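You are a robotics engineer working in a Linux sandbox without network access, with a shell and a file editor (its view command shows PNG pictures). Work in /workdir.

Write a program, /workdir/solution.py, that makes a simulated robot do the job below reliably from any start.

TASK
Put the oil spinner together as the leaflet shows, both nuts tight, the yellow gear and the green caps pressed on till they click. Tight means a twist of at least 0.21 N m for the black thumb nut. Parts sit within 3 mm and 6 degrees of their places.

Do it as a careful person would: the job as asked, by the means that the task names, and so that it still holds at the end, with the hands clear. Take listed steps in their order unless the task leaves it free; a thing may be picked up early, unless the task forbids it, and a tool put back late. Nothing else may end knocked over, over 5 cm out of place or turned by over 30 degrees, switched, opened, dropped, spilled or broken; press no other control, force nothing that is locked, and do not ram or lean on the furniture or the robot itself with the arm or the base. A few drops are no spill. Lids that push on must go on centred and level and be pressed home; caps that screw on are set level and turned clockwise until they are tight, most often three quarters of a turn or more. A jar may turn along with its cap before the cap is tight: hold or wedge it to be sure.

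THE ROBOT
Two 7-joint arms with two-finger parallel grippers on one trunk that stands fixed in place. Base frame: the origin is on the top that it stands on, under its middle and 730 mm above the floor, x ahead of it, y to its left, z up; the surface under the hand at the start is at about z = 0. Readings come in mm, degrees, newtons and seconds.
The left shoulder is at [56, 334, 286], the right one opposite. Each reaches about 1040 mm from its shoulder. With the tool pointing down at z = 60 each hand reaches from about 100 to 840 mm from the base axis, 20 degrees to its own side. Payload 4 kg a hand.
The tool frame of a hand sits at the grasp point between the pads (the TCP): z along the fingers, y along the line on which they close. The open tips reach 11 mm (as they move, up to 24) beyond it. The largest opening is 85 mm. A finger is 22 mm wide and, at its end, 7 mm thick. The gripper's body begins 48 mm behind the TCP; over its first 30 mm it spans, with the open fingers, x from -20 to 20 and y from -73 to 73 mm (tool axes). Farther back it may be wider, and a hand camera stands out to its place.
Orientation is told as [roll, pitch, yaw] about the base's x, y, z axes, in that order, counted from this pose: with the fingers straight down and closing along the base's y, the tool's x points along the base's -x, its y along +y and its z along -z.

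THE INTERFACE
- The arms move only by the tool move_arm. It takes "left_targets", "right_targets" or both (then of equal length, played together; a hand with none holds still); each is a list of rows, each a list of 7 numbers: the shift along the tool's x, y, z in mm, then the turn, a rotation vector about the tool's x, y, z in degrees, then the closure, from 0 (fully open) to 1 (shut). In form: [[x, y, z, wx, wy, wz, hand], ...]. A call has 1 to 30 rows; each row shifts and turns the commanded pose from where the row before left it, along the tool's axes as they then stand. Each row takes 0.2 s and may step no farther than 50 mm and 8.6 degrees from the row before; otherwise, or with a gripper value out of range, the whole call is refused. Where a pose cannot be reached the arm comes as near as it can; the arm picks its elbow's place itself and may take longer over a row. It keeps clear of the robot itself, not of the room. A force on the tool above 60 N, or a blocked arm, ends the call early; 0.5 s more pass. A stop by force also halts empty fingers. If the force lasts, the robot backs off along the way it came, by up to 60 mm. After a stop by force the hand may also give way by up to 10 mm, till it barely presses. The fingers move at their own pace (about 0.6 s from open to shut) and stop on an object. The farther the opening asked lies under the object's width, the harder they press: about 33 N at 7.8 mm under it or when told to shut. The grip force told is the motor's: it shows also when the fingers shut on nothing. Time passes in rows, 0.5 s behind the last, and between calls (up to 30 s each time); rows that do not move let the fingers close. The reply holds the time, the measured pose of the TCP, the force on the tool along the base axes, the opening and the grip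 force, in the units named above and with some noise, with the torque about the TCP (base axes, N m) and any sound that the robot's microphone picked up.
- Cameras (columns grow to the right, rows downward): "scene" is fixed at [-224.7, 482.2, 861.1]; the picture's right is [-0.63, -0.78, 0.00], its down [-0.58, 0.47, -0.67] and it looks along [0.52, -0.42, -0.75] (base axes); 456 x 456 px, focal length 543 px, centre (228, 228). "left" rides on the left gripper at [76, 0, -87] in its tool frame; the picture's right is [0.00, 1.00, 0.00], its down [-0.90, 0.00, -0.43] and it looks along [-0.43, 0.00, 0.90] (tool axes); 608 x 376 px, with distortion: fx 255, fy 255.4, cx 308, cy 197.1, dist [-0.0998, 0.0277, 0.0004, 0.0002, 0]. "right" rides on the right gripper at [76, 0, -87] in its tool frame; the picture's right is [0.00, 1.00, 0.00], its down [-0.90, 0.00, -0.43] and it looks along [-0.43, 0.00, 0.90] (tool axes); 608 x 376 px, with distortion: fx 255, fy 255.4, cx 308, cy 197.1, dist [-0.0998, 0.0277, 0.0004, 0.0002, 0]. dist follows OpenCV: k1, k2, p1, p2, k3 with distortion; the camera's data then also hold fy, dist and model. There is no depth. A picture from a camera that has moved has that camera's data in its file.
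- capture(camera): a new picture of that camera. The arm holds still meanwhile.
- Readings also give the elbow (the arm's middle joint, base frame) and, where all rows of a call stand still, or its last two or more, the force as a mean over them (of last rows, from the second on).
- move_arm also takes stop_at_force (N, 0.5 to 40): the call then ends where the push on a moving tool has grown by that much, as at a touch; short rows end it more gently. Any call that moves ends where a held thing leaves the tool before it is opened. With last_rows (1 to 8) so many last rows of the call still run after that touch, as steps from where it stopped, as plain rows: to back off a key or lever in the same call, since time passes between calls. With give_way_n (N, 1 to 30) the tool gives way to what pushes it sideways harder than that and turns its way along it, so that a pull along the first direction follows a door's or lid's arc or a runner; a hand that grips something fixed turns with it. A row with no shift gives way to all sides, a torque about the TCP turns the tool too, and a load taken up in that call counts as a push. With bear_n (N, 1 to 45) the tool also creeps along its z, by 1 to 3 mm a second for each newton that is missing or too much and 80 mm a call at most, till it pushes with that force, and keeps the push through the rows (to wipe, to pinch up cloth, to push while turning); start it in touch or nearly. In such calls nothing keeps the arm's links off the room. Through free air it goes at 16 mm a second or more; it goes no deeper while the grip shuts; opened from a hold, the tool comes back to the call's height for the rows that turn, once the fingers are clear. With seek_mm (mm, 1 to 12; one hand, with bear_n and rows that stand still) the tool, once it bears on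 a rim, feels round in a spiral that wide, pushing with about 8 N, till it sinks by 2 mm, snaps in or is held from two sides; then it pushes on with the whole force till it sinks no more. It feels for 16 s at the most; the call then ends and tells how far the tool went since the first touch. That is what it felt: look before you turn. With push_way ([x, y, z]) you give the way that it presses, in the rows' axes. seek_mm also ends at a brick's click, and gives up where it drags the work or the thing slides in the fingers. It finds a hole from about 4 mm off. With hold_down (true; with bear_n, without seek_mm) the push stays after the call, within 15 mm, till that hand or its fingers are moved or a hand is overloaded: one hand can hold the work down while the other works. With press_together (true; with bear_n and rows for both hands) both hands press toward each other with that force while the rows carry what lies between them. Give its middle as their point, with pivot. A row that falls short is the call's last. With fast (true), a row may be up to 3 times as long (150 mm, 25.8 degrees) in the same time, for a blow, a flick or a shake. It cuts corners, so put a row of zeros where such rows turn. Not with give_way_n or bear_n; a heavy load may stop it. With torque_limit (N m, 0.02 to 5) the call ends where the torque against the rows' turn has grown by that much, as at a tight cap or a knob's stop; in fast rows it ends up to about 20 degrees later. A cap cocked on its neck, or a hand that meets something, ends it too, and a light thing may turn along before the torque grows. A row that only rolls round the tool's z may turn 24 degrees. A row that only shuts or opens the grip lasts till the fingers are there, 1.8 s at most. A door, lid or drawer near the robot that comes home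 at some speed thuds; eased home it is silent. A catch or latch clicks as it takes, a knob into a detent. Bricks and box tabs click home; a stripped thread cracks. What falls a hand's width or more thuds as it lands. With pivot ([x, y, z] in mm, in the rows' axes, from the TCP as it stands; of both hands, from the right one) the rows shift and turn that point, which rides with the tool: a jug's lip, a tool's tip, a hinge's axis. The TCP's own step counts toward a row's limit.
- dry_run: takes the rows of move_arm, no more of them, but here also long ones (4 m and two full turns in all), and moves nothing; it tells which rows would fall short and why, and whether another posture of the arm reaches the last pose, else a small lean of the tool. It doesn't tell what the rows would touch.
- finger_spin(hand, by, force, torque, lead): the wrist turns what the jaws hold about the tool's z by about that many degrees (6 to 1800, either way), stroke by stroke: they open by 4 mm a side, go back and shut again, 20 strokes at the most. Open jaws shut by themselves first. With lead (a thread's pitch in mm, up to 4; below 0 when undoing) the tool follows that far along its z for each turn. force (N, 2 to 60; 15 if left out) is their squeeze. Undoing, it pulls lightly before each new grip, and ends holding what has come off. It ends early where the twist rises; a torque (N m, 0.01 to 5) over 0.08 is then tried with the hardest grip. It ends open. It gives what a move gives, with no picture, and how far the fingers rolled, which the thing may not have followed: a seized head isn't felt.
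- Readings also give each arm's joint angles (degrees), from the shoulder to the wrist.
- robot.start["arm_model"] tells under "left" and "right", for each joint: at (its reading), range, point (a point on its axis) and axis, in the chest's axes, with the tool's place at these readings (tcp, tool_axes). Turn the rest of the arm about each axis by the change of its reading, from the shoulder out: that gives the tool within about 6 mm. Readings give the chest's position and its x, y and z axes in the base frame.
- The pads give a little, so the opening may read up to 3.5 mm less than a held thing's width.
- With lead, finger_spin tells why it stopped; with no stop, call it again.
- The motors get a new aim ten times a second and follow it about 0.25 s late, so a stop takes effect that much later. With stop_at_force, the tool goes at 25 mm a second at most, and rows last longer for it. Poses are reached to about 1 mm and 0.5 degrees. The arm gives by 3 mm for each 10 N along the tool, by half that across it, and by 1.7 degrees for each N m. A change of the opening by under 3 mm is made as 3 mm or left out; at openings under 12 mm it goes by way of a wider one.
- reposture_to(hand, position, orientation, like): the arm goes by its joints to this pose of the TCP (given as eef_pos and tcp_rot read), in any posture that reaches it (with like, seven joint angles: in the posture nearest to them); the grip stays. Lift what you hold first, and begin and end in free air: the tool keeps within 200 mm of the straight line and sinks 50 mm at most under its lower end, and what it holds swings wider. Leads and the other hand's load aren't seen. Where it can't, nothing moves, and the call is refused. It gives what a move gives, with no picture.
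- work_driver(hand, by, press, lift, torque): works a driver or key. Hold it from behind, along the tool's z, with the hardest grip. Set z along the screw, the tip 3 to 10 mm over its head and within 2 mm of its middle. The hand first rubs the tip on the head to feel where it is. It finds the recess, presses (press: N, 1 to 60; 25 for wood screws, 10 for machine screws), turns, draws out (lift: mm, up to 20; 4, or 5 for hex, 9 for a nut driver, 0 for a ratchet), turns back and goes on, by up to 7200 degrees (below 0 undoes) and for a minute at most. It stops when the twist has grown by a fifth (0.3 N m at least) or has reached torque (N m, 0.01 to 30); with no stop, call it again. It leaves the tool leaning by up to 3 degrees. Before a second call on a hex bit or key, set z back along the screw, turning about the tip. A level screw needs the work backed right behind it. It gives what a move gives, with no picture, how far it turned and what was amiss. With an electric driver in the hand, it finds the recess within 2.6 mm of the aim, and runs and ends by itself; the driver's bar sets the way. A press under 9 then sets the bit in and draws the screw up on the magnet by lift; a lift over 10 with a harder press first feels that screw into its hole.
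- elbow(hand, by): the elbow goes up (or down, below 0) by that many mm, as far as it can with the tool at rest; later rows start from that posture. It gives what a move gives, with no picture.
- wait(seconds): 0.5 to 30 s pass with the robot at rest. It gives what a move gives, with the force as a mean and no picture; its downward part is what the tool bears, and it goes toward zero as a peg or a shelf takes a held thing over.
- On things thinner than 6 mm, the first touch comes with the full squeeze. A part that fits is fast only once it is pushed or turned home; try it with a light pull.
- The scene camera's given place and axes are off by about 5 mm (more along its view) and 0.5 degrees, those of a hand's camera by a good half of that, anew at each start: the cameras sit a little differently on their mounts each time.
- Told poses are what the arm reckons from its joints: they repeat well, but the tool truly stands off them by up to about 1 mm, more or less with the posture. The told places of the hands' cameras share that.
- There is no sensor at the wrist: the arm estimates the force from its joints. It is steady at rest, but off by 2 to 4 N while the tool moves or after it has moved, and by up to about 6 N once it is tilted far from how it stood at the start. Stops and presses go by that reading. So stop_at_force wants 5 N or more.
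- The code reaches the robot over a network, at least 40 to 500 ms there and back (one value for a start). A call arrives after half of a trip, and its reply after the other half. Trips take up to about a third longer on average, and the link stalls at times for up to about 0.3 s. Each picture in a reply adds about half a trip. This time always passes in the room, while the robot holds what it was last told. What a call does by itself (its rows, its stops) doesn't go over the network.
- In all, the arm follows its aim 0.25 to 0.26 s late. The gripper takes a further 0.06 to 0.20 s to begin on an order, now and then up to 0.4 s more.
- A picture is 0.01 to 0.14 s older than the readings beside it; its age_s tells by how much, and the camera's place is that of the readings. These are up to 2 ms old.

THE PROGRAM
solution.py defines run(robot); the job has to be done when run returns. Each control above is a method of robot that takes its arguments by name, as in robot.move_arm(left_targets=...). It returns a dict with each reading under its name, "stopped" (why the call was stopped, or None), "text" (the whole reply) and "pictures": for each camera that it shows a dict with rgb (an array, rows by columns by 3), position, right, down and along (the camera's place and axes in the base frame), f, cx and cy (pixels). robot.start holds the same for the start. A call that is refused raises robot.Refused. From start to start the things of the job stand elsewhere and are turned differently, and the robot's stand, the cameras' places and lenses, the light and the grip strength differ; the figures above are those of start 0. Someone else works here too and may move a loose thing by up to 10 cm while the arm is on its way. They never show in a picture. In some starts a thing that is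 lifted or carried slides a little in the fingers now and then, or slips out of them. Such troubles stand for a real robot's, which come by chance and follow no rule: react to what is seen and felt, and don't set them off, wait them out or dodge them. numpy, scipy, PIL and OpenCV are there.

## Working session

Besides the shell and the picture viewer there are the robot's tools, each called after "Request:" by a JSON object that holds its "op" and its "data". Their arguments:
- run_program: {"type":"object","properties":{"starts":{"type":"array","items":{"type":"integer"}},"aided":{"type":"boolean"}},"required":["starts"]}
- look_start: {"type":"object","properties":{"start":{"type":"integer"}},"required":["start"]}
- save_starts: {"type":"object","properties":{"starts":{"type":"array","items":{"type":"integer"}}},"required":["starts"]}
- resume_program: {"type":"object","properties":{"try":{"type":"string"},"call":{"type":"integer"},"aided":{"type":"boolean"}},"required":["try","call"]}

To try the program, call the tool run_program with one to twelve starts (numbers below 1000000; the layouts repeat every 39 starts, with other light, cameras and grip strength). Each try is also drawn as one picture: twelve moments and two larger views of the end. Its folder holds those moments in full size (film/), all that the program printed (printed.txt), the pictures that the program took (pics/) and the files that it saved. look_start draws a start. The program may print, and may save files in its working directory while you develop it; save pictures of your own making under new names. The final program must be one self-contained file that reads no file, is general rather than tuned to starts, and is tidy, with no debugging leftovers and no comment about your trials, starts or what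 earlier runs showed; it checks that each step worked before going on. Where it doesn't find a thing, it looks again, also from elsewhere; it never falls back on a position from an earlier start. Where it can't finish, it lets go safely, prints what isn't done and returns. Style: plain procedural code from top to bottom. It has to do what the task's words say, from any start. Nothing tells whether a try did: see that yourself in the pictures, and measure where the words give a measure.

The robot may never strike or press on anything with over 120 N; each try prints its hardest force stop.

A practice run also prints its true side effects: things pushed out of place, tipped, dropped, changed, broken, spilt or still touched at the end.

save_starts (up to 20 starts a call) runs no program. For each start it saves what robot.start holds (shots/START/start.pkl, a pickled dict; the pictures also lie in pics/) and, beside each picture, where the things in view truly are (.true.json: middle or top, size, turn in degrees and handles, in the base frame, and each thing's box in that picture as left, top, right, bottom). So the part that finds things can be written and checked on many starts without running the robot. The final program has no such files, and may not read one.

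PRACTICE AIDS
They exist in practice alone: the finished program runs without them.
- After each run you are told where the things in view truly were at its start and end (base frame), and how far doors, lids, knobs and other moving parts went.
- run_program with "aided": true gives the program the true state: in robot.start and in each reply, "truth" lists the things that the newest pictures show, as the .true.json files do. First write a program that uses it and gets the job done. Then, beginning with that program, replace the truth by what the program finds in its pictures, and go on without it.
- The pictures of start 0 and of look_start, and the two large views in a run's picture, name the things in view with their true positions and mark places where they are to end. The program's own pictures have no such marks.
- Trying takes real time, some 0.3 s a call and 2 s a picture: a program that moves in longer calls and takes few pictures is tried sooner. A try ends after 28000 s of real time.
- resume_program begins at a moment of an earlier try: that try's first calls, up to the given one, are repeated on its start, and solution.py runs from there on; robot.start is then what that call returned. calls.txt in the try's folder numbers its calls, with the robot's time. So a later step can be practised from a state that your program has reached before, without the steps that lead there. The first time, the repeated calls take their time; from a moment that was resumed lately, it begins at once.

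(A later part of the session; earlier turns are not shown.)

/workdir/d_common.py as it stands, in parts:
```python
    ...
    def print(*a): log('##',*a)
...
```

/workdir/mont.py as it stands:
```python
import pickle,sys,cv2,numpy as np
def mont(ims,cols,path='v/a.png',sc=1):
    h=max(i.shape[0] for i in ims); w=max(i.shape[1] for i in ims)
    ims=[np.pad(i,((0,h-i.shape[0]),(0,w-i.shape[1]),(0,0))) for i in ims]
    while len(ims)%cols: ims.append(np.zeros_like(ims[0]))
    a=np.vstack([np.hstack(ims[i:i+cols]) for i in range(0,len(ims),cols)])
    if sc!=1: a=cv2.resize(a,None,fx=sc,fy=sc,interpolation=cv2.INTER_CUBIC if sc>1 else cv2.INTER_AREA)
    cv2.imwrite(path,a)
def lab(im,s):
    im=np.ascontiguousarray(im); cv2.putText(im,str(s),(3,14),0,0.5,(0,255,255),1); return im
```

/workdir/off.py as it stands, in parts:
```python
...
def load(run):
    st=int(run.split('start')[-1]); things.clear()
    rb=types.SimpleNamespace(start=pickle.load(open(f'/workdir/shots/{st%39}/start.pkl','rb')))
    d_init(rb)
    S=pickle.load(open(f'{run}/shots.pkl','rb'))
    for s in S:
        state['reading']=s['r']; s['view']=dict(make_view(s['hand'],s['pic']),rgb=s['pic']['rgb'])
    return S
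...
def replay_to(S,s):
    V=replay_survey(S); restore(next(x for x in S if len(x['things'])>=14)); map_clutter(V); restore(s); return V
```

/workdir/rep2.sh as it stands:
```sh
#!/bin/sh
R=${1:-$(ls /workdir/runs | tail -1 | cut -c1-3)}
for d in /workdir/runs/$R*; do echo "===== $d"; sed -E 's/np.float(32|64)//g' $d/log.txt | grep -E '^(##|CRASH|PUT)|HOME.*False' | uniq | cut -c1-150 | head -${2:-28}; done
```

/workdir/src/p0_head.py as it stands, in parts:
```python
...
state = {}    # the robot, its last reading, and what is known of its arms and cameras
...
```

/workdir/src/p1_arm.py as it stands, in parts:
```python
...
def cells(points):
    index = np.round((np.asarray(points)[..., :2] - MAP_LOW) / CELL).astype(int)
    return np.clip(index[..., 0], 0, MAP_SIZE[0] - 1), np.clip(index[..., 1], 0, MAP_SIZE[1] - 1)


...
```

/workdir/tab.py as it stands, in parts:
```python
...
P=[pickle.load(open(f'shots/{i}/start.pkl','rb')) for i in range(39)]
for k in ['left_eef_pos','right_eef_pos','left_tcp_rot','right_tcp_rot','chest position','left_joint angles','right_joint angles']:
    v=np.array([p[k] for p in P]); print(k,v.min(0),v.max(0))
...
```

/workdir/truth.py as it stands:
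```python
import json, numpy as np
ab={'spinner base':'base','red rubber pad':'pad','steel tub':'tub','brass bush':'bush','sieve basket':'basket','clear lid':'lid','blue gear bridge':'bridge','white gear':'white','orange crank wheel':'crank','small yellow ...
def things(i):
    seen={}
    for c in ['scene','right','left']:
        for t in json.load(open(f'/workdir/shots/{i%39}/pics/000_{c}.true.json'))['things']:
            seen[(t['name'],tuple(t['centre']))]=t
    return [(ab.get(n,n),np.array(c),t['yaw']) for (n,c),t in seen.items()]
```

Request:
{"op": "run_program", "data": {"starts": [209,210,211,212,213,214], "aided": true}}

```text
start 209: the program ran to its end; ended at 2809 s after 1543 calls; force stops 0; side effects: none; picture: runs/039_start209/film.png
truly, at the start (base frame, mm): spinner base middle [251.0, 134.0, 77.0], turned -94.0 degrees; red rubber pad middle [242.0, -76.0, 5.0], turned -122.0 degrees; steel tub middle [205.0, 401.0, 37.0], turned -92.0 degrees; brass bush middle [105.0, 40.0, 5.0], turned -108.0 degrees; sieve basket middle [399.0, 489.0, 50.0], turned 176.0 degrees; clear lid middle [405.0, -149.0, 13.0], turned -86.0 degrees; blue gear bridge middle [385.0, 174.0, 19.0], turned -94.0 degrees; white gear middle [153.0, -140.0, 6.0], turned -156.0 degrees; orange crank wheel middle [108.0, -229.0, 23.0], turned 66.0 degrees; small yellow gear middle [420.0, -11.0, 12.0], turned -83.0 degrees; black thumb nut middle [314.0, 395.0, 8.0], turned 60.0 degrees; black thumb nut middle [135.0, 106.0, 8.0], turned -108.0 degrees; green axle cap middle [454.0, 88.0, 9.0], turned -167.0 degrees; green axle cap middle [443.0, 257.0, 9.0], turned 150.0 degrees; leaflet middle [584.0, 160.0, 133.0], turned -90.0 degrees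; short brown divider middle [382.0, -330.0, 27.0], turned -90.0 degrees
truly, at the end (base frame, mm): spinner base middle [251.0, 134.0, 77.0], turned -94.0 degrees; steel tub middle [253.0, 163.0, 61.0], turned -39.0 degrees; sieve basket middle [253.0, 163.0, 100.0], turned 98.0 degrees; clear lid middle [253.0, 163.0, 105.0], turned -57.0 degrees; blue gear bridge middle [250.0, 133.0, 141.0], turned -94.0 degrees; white gear middle [250.0, 131.0, 140.0], turned 161.0 degrees; orange crank wheel middle [246.0, 82.0, 157.0], turned -95.0 degrees; small yellow gear middle [253.0, 163.0, 147.0], turned -153.0 degrees; black thumb nut middle [259.0, 255.0, 142.0], turned 155.0 degrees; black thumb nut middle [242.0, 13.0, 142.0], turned 87.0 degrees; green axle cap middle [247.0, 82.0, 156.0], turned -74.0 degrees; green axle cap middle [250.0, 132.0, 156.0], turned 93.0 degrees

start 210: the program ran to its end; ended at 741 s after 372 calls; force stops 0; side effects: none; picture: runs/039_start210/film.png
truly, at the start (base frame, mm): spinner base middle [294.0, 91.0, 77.0], turned -90.0 degrees; red rubber pad middle [210.0, -124.0, 5.0], turned -40.0 degrees; steel tub middle [257.0, 409.0, 37.0], turned 150.0 degrees; brass bush middle [299.0, -126.0, 5.0], turned 116.0 degrees; sieve basket middle [442.0, 470.0, 50.0], turned 114.0 degrees; clear lid middle [491.0, -206.0, 13.0], turned 82.0 degrees; blue gear bridge middle [387.0, 92.0, 19.0], turned -88.0 degrees; white gear middle [157.0, 5.0, 6.0], turned 47.0 degrees; orange crank wheel middle [232.0, -271.0, 23.0], turned 38.0 degrees; small yellow gear middle [369.0, -124.0, 12.0], turned 99.0 degrees; black thumb nut middle [180.0, 199.0, 8.0], turned -107.0 degrees; black thumb nut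 middle [154.0, 85.0, 8.0], turned -79.0 degrees; green axle cap middle [450.0, 164.0, 9.0], turned -43.0 degrees; green axle cap middle [446.0, 231.0, 9.0], turned -170.0 degrees; leaflet middle [600.0, 103.0, 133.0], turned -89.0 degrees; short brown divider middle [432.0, -380.0, 27.0], turned -90.0 degrees
truly, at the end (base frame, mm): spinner base middle [294.0, 91.0, 77.0], turned -90.0 degrees; steel tub middle [293.0, 120.0, 61.0], turned 74.0 degrees; brass bush middle [319.0, 149.0, 37.0], turned 140.0 degrees; sieve basket middle [442.0, 470.0, 50.0], turned 114.0 degrees; clear lid middle [491.0, -206.0, 13.0], turned 82.0 degrees; white gear middle [157.0, 5.0, 6.0], turned 47.0 degrees; orange crank wheel middle [232.0, -271.0, 23.0], turned 38.0 degrees; black thumb nut middle [180.0, 199.0, 8.0], turned -107.0 degrees; black thumb nut middle [154.0, 85.0, 8.0], turned -79.0 degrees; green axle cap middle [450.0, 164.0, 9.0], turned -43.0 degrees; green axle cap middle [446.0, 231.0, 9.0], turned -170.0 degrees

start 211: the program ran to its end; ended at 1152 s after 610 calls; force stops 1, the hardest at 60 N; side effects: sp nut0 is still touched; picture: runs/039_start211/film.png
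truly, at the start (base frame, mm): spinner base middle [306.0, 87.0, 77.0], turned -86.0 degrees; red rubber pad middle [91.0, 125.0, 5.0], turned 10.0 degrees; steel tub middle [241.0, 399.0, 37.0], turned -66.0 degrees; brass bush middle [273.0, -128.0, 5.0], turned -129.0 degrees; sieve basket middle [440.0, 401.0, 50.0], turned 165.0 degrees; clear lid middle [433.0, -180.0, 13.0], turned -86.0 degrees; blue gear bridge middle [416.0, 125.0, 19.0], turned -92.0 degrees; white gear middle [190.0, 76.0, 6.0], turned -179.0 degrees; orange crank wheel middle [97.0, -104.0, 23.0], turned -177.0 degrees; small yellow gear middle [198.0, -73.0, 12.0], turned 75.0 degrees; black thumb nut middle [501.0, 285.0, 8.0], turned -70.0 degrees; black thumb nut middle [607.0, 371.0, 8.0], turned -25.0 degrees; green axle cap middle [480.0, 117.0, 9.0], turned 100.0 degrees; green axle cap middle [454.0, -64.0, 9.0], turned -44.0 degrees; leaflet middle [634.0, 110.0, 133.0], turned -90.0 degrees; short brown divider middle [432.0, -380.0, 27.0], turned -90.0 degrees
truly, at the end (base frame, mm): spinner base middle [306.0, 87.0, 77.0], turned -86.0 degrees; red rubber pad middle [304.0, 116.0, 19.0], turned 104.0 degrees; steel tub middle [303.0, 115.0, 61.0], turned -31.0 degrees; orange crank wheel middle [97.0, -104.0, 23.0], turned -177.0 degrees; black thumb nut middle [548.0, 325.0, 973.0], turned -178.0 degrees; black thumb nut middle [607.0, 371.0, 8.0], turned -25.0 degrees

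start 212: the program ran to its end; ended at 1676 s after 803 calls; force stops 0; side effects: none; picture: runs/039_start212/film.png
truly, at the start (base frame, mm): spinner base middle [207.0, -127.0, 77.0], turned -111.0 degrees; red rubber pad middle [169.0, -338.0, 5.0], turned -97.0 degrees; steel tub middle [132.0, 151.0, 37.0], turned -6.0 degrees; brass bush middle [430.0, -470.0, 5.0], turned 117.0 degrees; sieve basket middle [389.0, 285.0, 50.0], turned 110.0 degrees; clear lid middle [447.0, -359.0, 13.0], turned -90.0 degrees; blue gear bridge middle [374.0, -128.0, 19.0], turned -92.0 degrees; white gear middle [136.0, -441.0, 6.0], turned 6.0 degrees; orange crank wheel middle [274.0, -448.0, 23.0], turned 41.0 degrees; small yellow gear middle [484.0, -86.0, 12.0], turned -6.0 degrees; black thumb nut middle [433.0, -125.0, 8.0], turned 17.0 degrees; black thumb nut middle [467.0, 76.0, 8.0], turned 75.0 degrees; green axle cap middle [260.0, 89.0, 9.0], turned -173.0 degrees; green axle cap middle [429.0, -261.0, 9.0], turned -110.0 degrees; leaflet middle [634.0, -90.0, 133.0], turned -90.0 degrees; short brown divider middle [432.0, -580.0, 27.0], turned -90.0 degrees
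truly, at the end (base frame, mm): spinner base middle [207.0, -127.0, 77.0], turned -111.0 degrees; steel tub middle [218.0, -99.0, 61.0], turned -25.0 degrees; sieve basket middle [217.0, -100.0, 100.0], turned 97.0 degrees; clear lid middle [217.0, -99.0, 105.0], turned -22.0 degrees; blue gear bridge middle [207.0, -127.0, 141.0], turned -111.0 degrees; white gear middle [136.0, -441.0, 6.0], turned 6.0 degrees; orange crank wheel middle [274.0, -448.0, 23.0], turned 41.0 degrees; small yellow gear middle [306.0, -81.0, 11.0], turned 172.0 degrees; black thumb nut middle [250.0, -13.0, 142.0], turned -177.0 degrees; black thumb nut middle [164.0, -240.0, 142.0], turned 135.0 degrees; green axle cap middle [429.0, -261.0, 9.0], turned -110.0 degrees

start 213: the program ran to its end; ended at 2526 s after 1382 calls; force stops 0; side effects: none; picture: runs/039_start213/film.png
truly, at the start (base frame, mm): spinner base middle [295.0, 11.0, 77.0], turned -90.0 degrees; red rubber pad middle [64.0, -168.0, 5.0], turned 88.0 degrees; steel tub middle [114.0, 164.0, 37.0], turned -96.0 degrees; brass bush middle [580.0, -234.0, 5.0], turned 139.0 degrees; sieve basket middle [338.0, 383.0, 50.0], turned 77.0 degrees; clear lid middle [384.0, -281.0, 13.0], turned -8.0 degrees; blue gear bridge middle [450.0, -19.0, 19.0], turned -80.0 degrees; white gear middle [199.0, -184.0, 6.0], turned 76.0 degrees; orange crank wheel middle [229.0, -320.0, 23.0], turned 151.0 degrees; black thumb nut middle [395.0, 260.0, 8.0], turned 156.0 degrees; black thumb nut middle [244.0, 231.0, 8.0], turned 75.0 degrees; green axle cap middle [329.0, -171.0, 9.0], turned -11.0 degrees; green axle cap middle [415.0, 212.0, 9.0], turned -89.0 degrees; long cream divider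 middle [508.0, -480.0, 27.0], turned -90.0 degrees; long cream divider middle [470.0, -480.0, 27.0], turned -90.0 degrees; short brown divider middle [432.0, -480.0, 27.0], turned -90.0 degrees
truly, at the end (base frame, mm): spinner base middle [295.0, 11.0, 77.0], turned -90.0 degrees; steel tub middle [295.0, 39.0, 61.0], turned -126.0 degrees; sieve basket middle [295.0, 41.0, 100.0], turned 17.0 degrees; clear lid middle [296.0, 40.0, 105.0], turned 7.0 degrees; blue gear bridge middle [295.0, 11.0, 141.0], turned -90.0 degrees; white gear middle [295.0, 10.0, 140.0], turned 170.0 degrees; orange crank wheel middle [295.0, -40.0, 157.0], turned -90.0 degrees; small yellow gear middle [295.0, 41.0, 147.0], turned 106.0 degrees; black thumb nut middle [295.0, -110.0, 142.0], turned 113.0 degrees; black thumb nut middle [295.0, 132.0, 142.0], turned 16.0 degrees; green axle cap middle [295.0, 10.0, 156.0], turned 166.0 degrees; green axle cap middle [295.0, -40.0, 156.0], turned -174.0 degrees

start 214: the program ran to its end; ended at 2435 s after 1320 calls; force stops 0; side effects: none; picture: runs/039_start214/film.png
truly, at the start (base frame, mm): spinner base middle [295.0, 11.0, 77.0], turned -90.0 degrees; red rubber pad middle [423.0, 8.0, 5.0], turned -24.0 degrees; steel tub middle [254.0, 340.0, 37.0], turned -157.0 degrees; brass bush middle [307.0, -388.0, 5.0], turned -27.0 degrees; sieve basket middle [503.0, 335.0, 50.0], turned -172.0 degrees; clear lid middle [471.0, -310.0, 13.0], turned -179.0 degrees; blue gear bridge middle [150.0, 31.0, 19.0], turned 70.0 degrees; white gear middle [349.0, -203.0, 6.0], turned -113.0 degrees; orange crank wheel middle [310.0, -307.0, 23.0], turned 88.0 degrees; small yellow gear middle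 [455.0, -58.0, 12.0], turned -161.0 degrees; black thumb nut middle [395.0, 98.0, 8.0], turned 74.0 degrees; black thumb nut middle [501.0, 135.0, 8.0], turned -87.0 degrees; green axle cap middle [348.0, 221.0, 9.0], turned -172.0 degrees; green axle cap middle [402.0, 184.0, 9.0], turned 23.0 degrees; leaflet middle [634.0, 10.0, 133.0], turned -90.0 degrees; long cream divider middle [508.0, -480.0, 27.0], turned -90.0 degrees
truly, at the end (base frame, mm): spinner base middle [295.0, 11.0, 77.0], turned -90.0 degrees; steel tub middle [295.0, 40.0, 61.0], turned -170.0 degrees; sieve basket middle [295.0, 40.0, 100.0], turned 147.0 degrees; clear lid middle [294.0, 40.0, 105.0], turned -119.0 degrees; blue gear bridge middle [295.0, 12.0, 141.0], turned -90.0 degrees; white gear middle [295.0, 11.0, 140.0], turned -10.0 degrees; orange crank wheel middle [294.0, -40.0, 157.0], turned -90.0 degrees; small yellow gear middle [295.0, 40.0, 147.0], turned 134.0 degrees; black thumb nut middle [295.0, -110.0, 142.0], turned 65.0 degrees; black thumb nut middle [295.0, 132.0, 142.0], turned -121.0 degrees; green axle cap middle [295.0, 11.0, 156.0], turned 96.0 degrees; green axle cap middle [295.0, -39.0, 156.0], turned -17.0 degrees
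```

```bash
cd /workdir && ./rep2.sh "" 60 | grep -v "^PUT.*lean 0" | cut -c1-135
```

```text
===== /workdir/runs/039_start209
## red pad: FORCED DROP pad at [304.  91. 121.], 89 from its seat
## LIES pad 3 lean 0 sup 0.27 ev -52 col 0.06 [294.0, -380.0, 0.0] [([306.0, 92.0], -6.0, -127.0, 30)]
## LIES pad 3 lean 30 sup 0.71 ev 86 col 1.00 [303.0, 91.0, 14.0] [([306.0, 92.0], -6.0, -127.0, 30)]
## LIES pad 3 lean 0 sup 0.70 ev 85 col 1.00 [251.0, -83.0, 0.0] [([251.0, -83.0], 0.0, 15.0, 0)]
## brass bush: FORCED DROP bush at [340.   8.  77.], 177 from its seat
## LIES bush 3 lean 0 sup 0.78 ev 75 col 1.00 [339.0, 8.0, -0.0] [([340.0, 8.0], 0.0, -111.0, 0)]
## brass bush: the left hand did not arrive (stopped in row 7 (left hand): the held thing left the tool; the commanded pose is now the 
## LIES bush 3 lean 0 sup 0.76 ev 70 col 1.00 [376.0, 6.0, -0.0] [([376.0, 7.0], 0.0, -131.0, 0)]
## gear bridge: the left hand did not arrive (stopped in row 4 (left hand): the held thing left the tool; the commanded pose is now the
## LIES bridge 3 lean 0 sup 0.65 ev 148 col 0.96 [370.0, 252.0, -0.0] [([370.0, 252.0], 0.0, 90.0, 0)]
## thumb nut: FORCED DROP nut at [378. 286. 142.], 122 from its seat
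## LIES nut 3 lean 90 sup 0.59 ev 46 col 0.99 [411.0, 329.0, 14.0] [([419.0, 333.0], -6.0, 111.0, 90)]
PUT [355.0, 424.0, 14.0] lean 90
## LIES nut 3 lean 90 sup 0.59 ev 46 col 0.92 [354.0, 423.0, 14.0] [([348.0, 420.0], -6.0, -60.0, 90)]
## LIES nut 3 lean 0 sup 0.59 ev 36 col 0.97 [371.0, 468.0, 0.0] [([372.0, 469.0], 0.0, -129.0, 0)]
## yellow gear: FORCED DROP yellow at [254. 161. 175.], 2 from its seat
   HOME yellow False 0.0 [((0.22), [0.2, 0.6, -3.0]), ((0.2), [0.2, 0.3, 3.3]), ((0.14), [0.2, -0.1, 13.7])] col 0.04 [([326.0, 118.0],
## LIES yellow 3 lean 90 sup 0.64 ev 35 col 0.69 [317.0, 124.0, 12.0] [([326.0, 118.0], -4.0, -126.0, 90)]
## LIES yellow 3 lean 0 sup 0.59 ev 39 col 1.00 [371.0, -132.0, 0.0] [([371.0, -132.0], 0.0, -100.0, 0)]
## white gear: FORCED DROP white at [ 264. -105.   52.], 237 from its seat
## LIES white 3 lean 0 sup 0.71 ev 70 col 1.00 [264.0, -105.0, -0.0] [([264.0, -105.0], 0.0, -151.0, 0)]
## crank wheel: FORCED DROP crank at [171. -47. 145.], 149 from its seat
## LIES crank 3 lean 0 sup 0.75 ev 131 col 0.89 [171.0, -47.0, -0.0] [([171.0, -46.0], 0.0, -23.0, 0)]
## crank wheel: the right hand did not arrive (stopped in row 3 (right hand): the held thing left the tool; the commanded pose is now t
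## LIES crank 3 lean 0 sup 0.75 ev 132 col 0.85 [166.0, -45.0, -0.0] [([165.0, -45.0], 0.0, -21.0, 0)]
## green cap: FORCED DROP cap at [375. 276.  71.], 191 from its seat
## LIES cap 3 lean 0 sup 0.61 ev 19 col 1.00 [445.0, 315.0, -0.0] [([445.0, 315.0], 0.0, 120.0, 0)]
## green cap: FORCED DROP cap at [352. 225. 115.], 138 from its seat
## LIES cap 3 lean 0 sup 0.58 ev 16 col 1.00 [352.0, 224.0, -0.0] [([352.0, 225.0], 0.0, -164.0, 0)]
## The oil spinner is together.
===== /workdir/runs/039_start210
## LIES bridge 3 lean 0 sup 0.67 ev 182 col 0.95 [109.0, -613.0, 0.0] [([109.0, -614.0], 0.0, 121.0, 0)]
## red pad: FORCED DROP pad at [ 384. -169.   39.], 303 from its seat
## LIES pad 3 lean 0 sup 0.69 ev 81 col 1.00 [376.0, -175.0, -0.0] [([377.0, -175.0], 0.0, -24.0, 0)]
## brass bush: FORCED DROP bush at [299. 126. 115.], 10 from its seat
   HOME bush False 0.0 [((0.66), [0.3, 0.1, -3.2]), ((0.6), [0.7, 0.1, 2.6]), ((0.51), [0.3, 0.1, 8.7])] col 0.16 [([319.0, 149.0], 23.
## LIES bush 3 lean 90 sup 0.68 ev 29 col 0.78 [315.0, 146.0, 39.0] [([319.0, 149.0], 23.0, 140.0, 90)]
## brass bush: no hand can take the brass bush
## Not put on: brass bush, sieve basket, lid, gear bridge, thumb nut, thumb nut, yellow gear, white gear, crank wheel, green cap, green
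===== /workdir/runs/039_start211
## red pad: the gear bridge is not where it was
## LIES bridge 3 lean 0 sup 0.65 ev 176 col 0.96 [435.0, 175.0, 0.0] [([436.0, 173.0], 0.0, -92.0, 0)]
## red pad: FORCED DROP pad at [151. 133.  30.], 154 from its seat
## LIES pad 3 lean 0 sup 0.66 ev 72 col 1.00 [151.0, 133.0, -0.0] [([151.0, 133.0], 0.0, 11.0, 0)]
## brass bush: FORCED DROP bush at [261. -20. 129.], 143 from its seat
## LIES bush 3 lean 0 sup 0.66 ev 47 col 1.00 [261.0, -21.0, 14.0] [([261.0, -21.0], 14.0, -101.0, 0)]
## thumb nut: FORCED DROP nut at [296. 210. 171.], 0 from its seat
   HOME nut False 0.0 [((0.22), [0.1, -0.9, -2.2]), ((0.25), [-0.6, 0.0, 4.5]), ((0.26), [0.4, 0.2, 15.6])] col 0.09 [([501.0, 285.0], 
## LIES nut 3 lean 90 sup 0.65 ev 62 col 0.99 [191.0, 423.0, 14.0] [([188.0, 430.0], -6.0, 24.0, 90)]
## thumb nut: the left hand did not arrive (stopped in row 2 (left hand): the arm was blocked (hand on something outside); the commande
## thumb nut: the left hand did not arrive (stopped in row 6 (left hand): the arm was blocked; the commanded pose is now the measured o
## thumb nut: the left hand did not arrive (stopped in row 6 (left hand): the arm was blocked (hand on something outside); the commande
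## thumb nut: the left hand did not arrive (stopped in row 6 (left hand): the force on the tool passed its limit at 60 N (the readings 
## thumb nut: the left hand did not arrive (stopped in row 6 (left hand): the arm was blocked (hand on something outside); the commande
## thumb nut: the left hand did not arrive (stopped in row 4 (left hand): the arm was blocked (hand on something outside); the commande
## thumb nut: the left hand did not arrive (stopped in row 4 (left hand): the arm was blocked (hand on something outside); the commande
## the left hand did not arrive (stopped in row 4 (left hand): the arm was blocked (hand on something outside); the commanded pose is n
## Not put on: thumb nut, thumb nut, yellow gear, white gear, crank wheel, green cap, green cap
===== /workdir/runs/039_start212
## red pad: FORCED DROP pad at [ 232. -155.  104.], 58 from its seat
   HOME pad False 0.0 [((0.11), [0.2, -0.3, -0.2]), ((0.14), [0.6, -1.1, 6.2]), ((0.16), [-0.3, -0.4, 11.0])] col 0.00 [([233.0, -158.0
## LIES pad 3 lean 0 sup 0.76 ev 103 col 1.00 [232.0, -158.0, 14.0] [([233.0, -158.0], 14.0, -112.0, 0)]
## brass bush: FORCED DROP bush at [ 362. -199.   53.], 176 from its seat
## LIES bush 3 lean 0 sup 0.78 ev 72 col 1.00 [362.0, -199.0, 12.0] [([363.0, -199.0], 12.0, 115.0, 0)]
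## thumb nut: FORCED DROP nut at [360.  37. 141.], 122 from its seat
## LIES nut 3 lean 180 sup 0.65 ev 78 col 0.95 [425.0, -54.0, 17.0] [([426.0, -54.0], 0.0, 59.0, 180)]
PUT [400.0, -5.0, 14.0] lean 90
## LIES nut 3 lean 90 sup 0.63 ev 58 col 0.79 [400.0, -3.0, 14.0] [([396.0, -10.0], -6.0, 150.0, 90)]
## LIES nut 3 lean 0 sup 0.69 ev 59 col 0.90 [396.0, -11.0, 0.0] [([396.0, -11.0], 0.0, -37.0, 0)]
## yellow gear: the left hand did not arrive (stopped in row 11 (left hand): the held thing left the tool; the commanded pose is now th
## LIES yellow 3 lean 0 sup 0.62 ev 46 col 1.00 [356.0, -190.0, -0.0] [([356.0, -190.0], 0.0, 38.0, 0)]
## yellow gear: the right hand did not arrive (stopped in row 9 (right hand): the held thing left the tool; the commanded pose is now t
## LIES yellow 3 lean 110 sup 0.66 ev 44 col 0.68 [295.0, -79.0, 16.0] [([306.0, -81.0], -3.0, 172.0, 104)]
## yellow gear: no hand can take the yellow gear
## Not put on: yellow gear, white gear, crank wheel, green cap, green cap
===== /workdir/runs/039_start213
## red pad: FORCED DROP pad at [227. -62.  68.], 123 from its seat
## LIES pad 3 lean 25 sup 0.75 ev 94 col 1.00 [235.0, -64.0, 12.0] [([233.0, -64.0], -3.0, 104.0, 25)]
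## LIES pad 3 lean 0 sup 0.72 ev 90 col 1.00 [539.0, -323.0, 0.0] [([539.0, -323.0], 0.0, -39.0, 0)]
## brass bush: FORCED DROP bush at [303. -62. 127.], 104 from its seat
## LIES bush 3 lean 0 sup 0.79 ev 55 col 0.72 [305.0, -63.0, 14.0] [([305.0, -63.0], 14.0, -94.0, 0)]
## thumb nut: FORCED DROP nut at [318. 226. 168.], 97 from its seat
## LIES nut 3 lean 0 sup 0.64 ev 46 col 0.96 [319.0, 225.0, -0.0] [([319.0, 225.0], 0.0, 62.0, 0)]
## yellow gear: FORCED DROP yellow at [360. -96. 177.], 149 from its seat
## LIES yellow 3 lean 110 sup 0.47 ev 11 col 0.35 [350.0, -442.0, 15.0] [([527.0, -120.0], 0.0, -104.0, 180)]
## LIES yellow 3 lean 110 sup 0.49 ev 17 col 0.44 [231.0, -436.0, 16.0] [([527.0, -120.0], 0.0, -104.0, 180)]
## LIES yellow 3 lean 180 sup 0.75 ev 72 col 1.00 [527.0, -119.0, 23.0] [([527.0, -120.0], 0.0, -104.0, 180)]
PUT [444.0, -100.0, 12.0] lean 90
## LIES yellow 3 lean 90 sup 0.63 ev 51 col 1.00 [448.0, -101.0, 11.0] [([448.0, -113.0], -1.0, 0.0, 90)]
## LIES yellow 3 lean 0 sup 0.59 ev 39 col 1.00 [445.0, -109.0, 0.0] [([444.0, -108.0], 0.0, 139.0, 0)]
## white gear: FORCED DROP white at [ 377. -183.  164.], 209 from its seat
## LIES white 3 lean 0 sup 0.71 ev 71 col 0.98 [377.0, -180.0, -0.0] [([377.0, -180.0], 0.0, 66.0, 0)]
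## crank wheel: FORCED DROP crank at [ 317. -112.  176.], 75 from its seat
## LIES crank 3 lean 0 sup 0.72 ev 123 col 0.89 [396.0, -232.0, -0.0] [([396.0, -232.0], 0.0, 95.0, 0)]
## green cap: FORCED DROP cap at [411. 195.  73.], 218 from its seat
## LIES cap 3 lean 0 sup 0.64 ev 22 col 1.00 [413.0, 195.0, -0.0] [([411.0, 195.0], 0.0, -81.0, 0)]
## green cap: FORCED DROP cap at [465.  83.  42.], 185 from its seat
## LIES cap 3 lean 0 sup 0.61 ev 19 col 1.00 [315.0, -194.0, -0.0] [([316.0, -194.0], 0.0, -28.0, 0)]
## green cap: the green cap is not where it was
## LIES cap 3 lean 0 sup 0.62 ev 20 col 1.00 [465.0, 84.0, -0.0] [([465.0, 83.0], 0.0, -94.0, 0)]
## The oil spinner is together.
===== /workdir/runs/039_start214
## red pad: FORCED DROP pad at [353.  29.  84.], 59 from its seat
   HOME pad False 0.0 [((0.22), [-0.3, 0.3, -1.1]), ((0.2), [0.5, 0.2, 5.5]), ((0.21), [1.8, 0.2, 13.3])] col 0.00 [([353.0, 30.0], -6.
## LIES pad 3 lean 31 sup 0.69 ev 84 col 1.00 [350.0, 29.0, 14.0] [([353.0, 30.0], -6.0, -49.0, 30)]
## LIES pad 3 lean 0 sup 0.68 ev 77 col 1.00 [442.0, 35.0, 0.0] [([443.0, 36.0], 0.0, 134.0, 0)]
## brass bush: FORCED DROP bush at [ 380. -185.   40.], 241 from its seat
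## LIES bush 3 lean 0 sup 0.77 ev 71 col 1.00 [380.0, -187.0, -0.0] [([381.0, -187.0], 0.0, -71.0, 0)]
## LIES bridge 3 lean 0 sup 0.69 ev 215 col 0.95 [156.0, 134.0, 0.0] [([156.0, 133.0], 0.0, 90.0, 0)]
## thumb nut: FORCED DROP nut at [439. 144.  30.], 145 from its seat
## LIES nut 3 lean 0 sup 0.61 ev 41 col 0.98 [439.0, 145.0, -0.0] [([440.0, 145.0], 0.0, -120.0, 0)]
## yellow gear: FORCED DROP yellow at [478.  36.  52.], 183 from its seat
## LIES yellow 3 lean 180 sup 0.73 ev 72 col 1.00 [444.0, 9.0, 24.0] [([445.0, 10.0], 0.0, 47.0, 180)]
PUT [444.0, -20.0, 12.0] lean 90
## LIES yellow 3 lean 90 sup 0.63 ev 51 col 1.00 [440.0, -19.0, 11.0] [([441.0, -8.0], -4.0, 180.0, 90)]
## LIES yellow 3 lean 0 sup 0.63 ev 48 col 1.00 [445.0, -34.0, 0.0] [([445.0, -34.0], 0.0, 90.0, 0)]
## white gear: FORCED DROP white at [424. -96.  40.], 168 from its seat
## LIES white 3 lean 0 sup 0.69 ev 66 col 0.98 [424.0, -96.0, -0.0] [([424.0, -95.0], 0.0, -99.0, 0)]
## crank wheel: FORCED DROP crank at [ 345. -162.  170.], 134 from its seat
## LIES crank 3 lean 15 sup 0.76 ev 127 col 0.84 [359.0, -149.0, 9.0] [([361.0, -155.0], -4.0, -126.0, 15)]
## LIES crank 3 lean 0 sup 0.76 ev 137 col 0.84 [369.0, -277.0, 0.0] [([370.0, -277.0], 0.0, 0.0, 0)]
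## green cap: FORCED DROP cap at [363. 144. 148.], 150 from its seat
## LIES cap 3 lean 0 sup 0.61 ev 15 col 0.71 [363.0, 146.0, -0.0] [([364.0, 145.0], 0.0, -164.0, 0)]
## green cap: FORCED DROP cap at [436.   1.  55.], 143 from its seat
## LIES cap 3 lean 0 sup 0.61 ev 19 col 1.00 [437.0, 2.0, -0.0] [([437.0, 1.0], 0.0, -175.0, 0)]
## The oil spinner is together.
```

```bash
cd /workdir && sed -E 's/np.float(32|64)//g' runs/039_start211/log.txt | sed -n '/FORCED DROP nut/,$p' | grep -v LOCATE | cut -c1-260 | head -16; cat > t17.py <<'E'
from off import *
ims=[]
for run,kind in (('runs/039_start211','nut'),('runs/039_start212','yellow'),('runs/039_start210','bush')):
    S=load(run); G=[s for s in S if s['tag']=='views_from'][-3:]
    print([(s['tag'],s['n'],s['r'][s['hand']+'_joint angles']) for s in S[-3:]])
    ims.append(np.hstack([cv2.resize(s['pic']['rgb'][...,::-1],None,fx=0.75,fy=0.75) for s in (S[-3:])]))
cv2.imwrite('v/a.png',np.vstack(ims))
E
python3 t17.py
```

```text
## thumb nut: FORCED DROP nut at [296. 210. 171.], 0 from its seat
553 t1044 set_fingers/let_go l [296.2, 210.1, 198.5] F [-0.4, 0.1, -0.4] op 41.9 0.1 z=170.6 
   INSPECT left [([305.2, 89.2], -85.47, (0.66)), ([305.1, 89.2], -85.7, (0.68))]
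   HOME nut False 0.0 [((0.22), [0.1, -0.9, -2.2]), ((0.25), [-0.6, 0.0, 4.5]), ((0.26), [0.4, 0.2, 15.6])] col 0.09 [([501.0, 285.0], 0.0, -70.0, 0)]
## LIES nut 3 lean 90 sup 0.65 ev 62 col 0.99 [191.0, 423.0, 14.0] [([188.0, 430.0], -6.0, 24.0, 90)]
== STEP nut
TAKE nut left cost 9.3 tilt 60 w 30 open 44.0
595 t1113 lower/take l [181.5, 443.7, 31.4] F [0.6, -0.5, 0.4] op 44.3 0.1  
597 t1116 set_fingers/take l [181.5, 444.2, 29.5] F [0.5, 0.4, 0.4] op 27.9 19.4  
     true-believed nut [17.4 -0.  13.5] tilt 90
     seen-believed [((0.71), [1.2, 0.1, -1.3]), ((0.68), [0.6, 0.1, -0.2]), ((0.53), [-2.1, 0.1, 5.9])] used [0. 0. 0.] col -1.00
PUT [420.0, 468.0, 0.0] lean 0
600 t1125 follow/travel l [432.4, 461.6, 101.8] F [-1.0, 0.9, -0.3] op 27.9 19.5 z=78.1 ['the left wrist leant on something, up to 9 N']
601 t1126 follow/travel l [436.9, 461.1, 78.2] F [-3.0, 0.0, 0.1] op 27.9 19.6 z=54.3 ['the left wrist leant on something, up to 48 N', 'hardest press of base, trunk or arm so far: 35 N', 'stops so far: 1', 'stopped in row 2 (left hand): the arm was blocked (h
## thumb nut: the left hand did not arrive (stopped in row 2 (left hand): the arm was blocked (hand on something outside); the commanded pose is now the measured one)
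PUT [420.0, 468.0, 0.0] lean 0
[('views_from', 583, [-1.6, 1.2, 19.9, 141.9, -0.4, 37.0, 47.2]), ('take', 589, [-63.1, 29.2, 19.2, 140.8, -36.6, 44.6, 1.9]), ('take', 599, [-65.2, 33.2, 17.4, 142.1, -41.5, 40.5, 6.4])]
[('views_from', 787, [53.5, 33.5, -5.4, 90.5, 3.5, 56.5, -55.1]), ('views_from', 792, [72.5, 30.0, 21.3, 98.6, -13.0, 54.0, -146.6]), ('views_from', 799, [56.5, 33.2, -7.9, 91.4, 5.0, 55.9, 58.6])]
[('views_from', 355, [34.2, 23.5, -2.8, 123.8, 1.7, 32.8, 21.8]), ('views_from', 358, [39.1, 23.5, 7.5, 124.3, -5.6, 32.4, -12.6]), ('views_from', 364, [48.4, 20.1, 19.7, 132.0, -13.5, 29.9, -138.2])]
```

View /workdir/v/a.png

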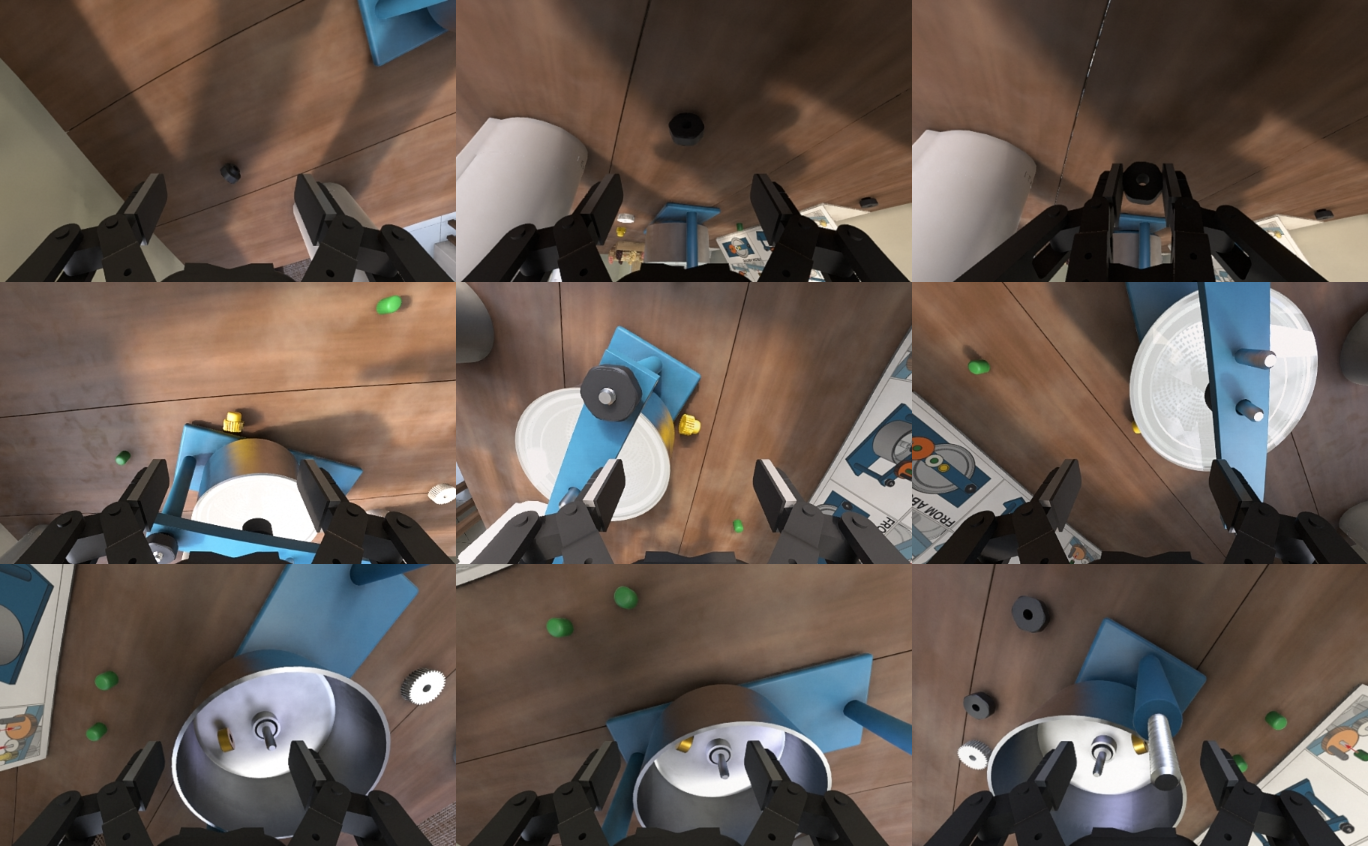

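```bash
cd /workdir && cat > t17.py <<'E'
from off import *
S=load('runs/039_start211'); print(state['left']['links'])
V=replay_to(S,S[-1])
H=state['clutter']; 
for x in (300,420,500): print(x,[ (y,int(H[cells(np.array([x,y]))])) for y in range(500,700,20)])
import re
for l in open('runs/039_start211/calls.txt').read().split('\n')[598:603]: print(l)
print(S[-1]['r']['left_tcp_rot'])
E
python3 t17.py; grep -n "def gets_to" -A3 src/p1_arm.py | head; cat truth.py | head -30
```

```text
[np.float64(420.8584678962751), np.float64(314.46118997421604), np.float64(309.5003231016084)]
300 [(500, 0), (520, 0), (540, 0), (560, 0), (580, 0), (600, 0), (620, 900), (640, 900), (660, 900), (680, 900)]
420 [(500, 0), (520, 0), (540, 0), (560, 0), (580, 0), (600, 0), (620, 900), (640, 900), (660, 900), (680, 900)]
500 [(500, 0), (520, 0), (540, 0), (560, 0), (580, 0), (600, 0), (620, 900), (640, 900), (660, 900), (680, 900)]
599 1117.3 s capture
600 1125.0 s move_arm
601 1126.3 s move_arm
602 1129.2 s move_arm
603 1131.7 s move_arm
[0.1, -30.0, -64.5]
262:def gets_to(hand, pose, points, heights):
263-    return plan_route(hand, ready_for(hand, pose), pose, points, heights) is not None
264-
265-
import json, numpy as np
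ab={'spinner base':'base','red rubber pad':'pad','steel tub':'tub','brass bush':'bush','sieve basket':'basket','clear lid':'lid','blue gear bridge':'bridge','white gear':'white','orange crank wheel':'crank','small yellow gear':'yellow','black thumb nut':'nut','green axle cap':'cap','leaflet':'leaf'}
def things(i):
    seen={}
    for c in ['scene','right','left']:
        for t in json.load(open(f'/workdir/shots/{i%39}/pics/000_{c}.true.json'))['things']:
            seen[(t['name'],tuple(t['centre']))]=t
    return [(ab.get(n,n),np.array(c),t['yaw']) for (n,c),t in seen.items()]
```

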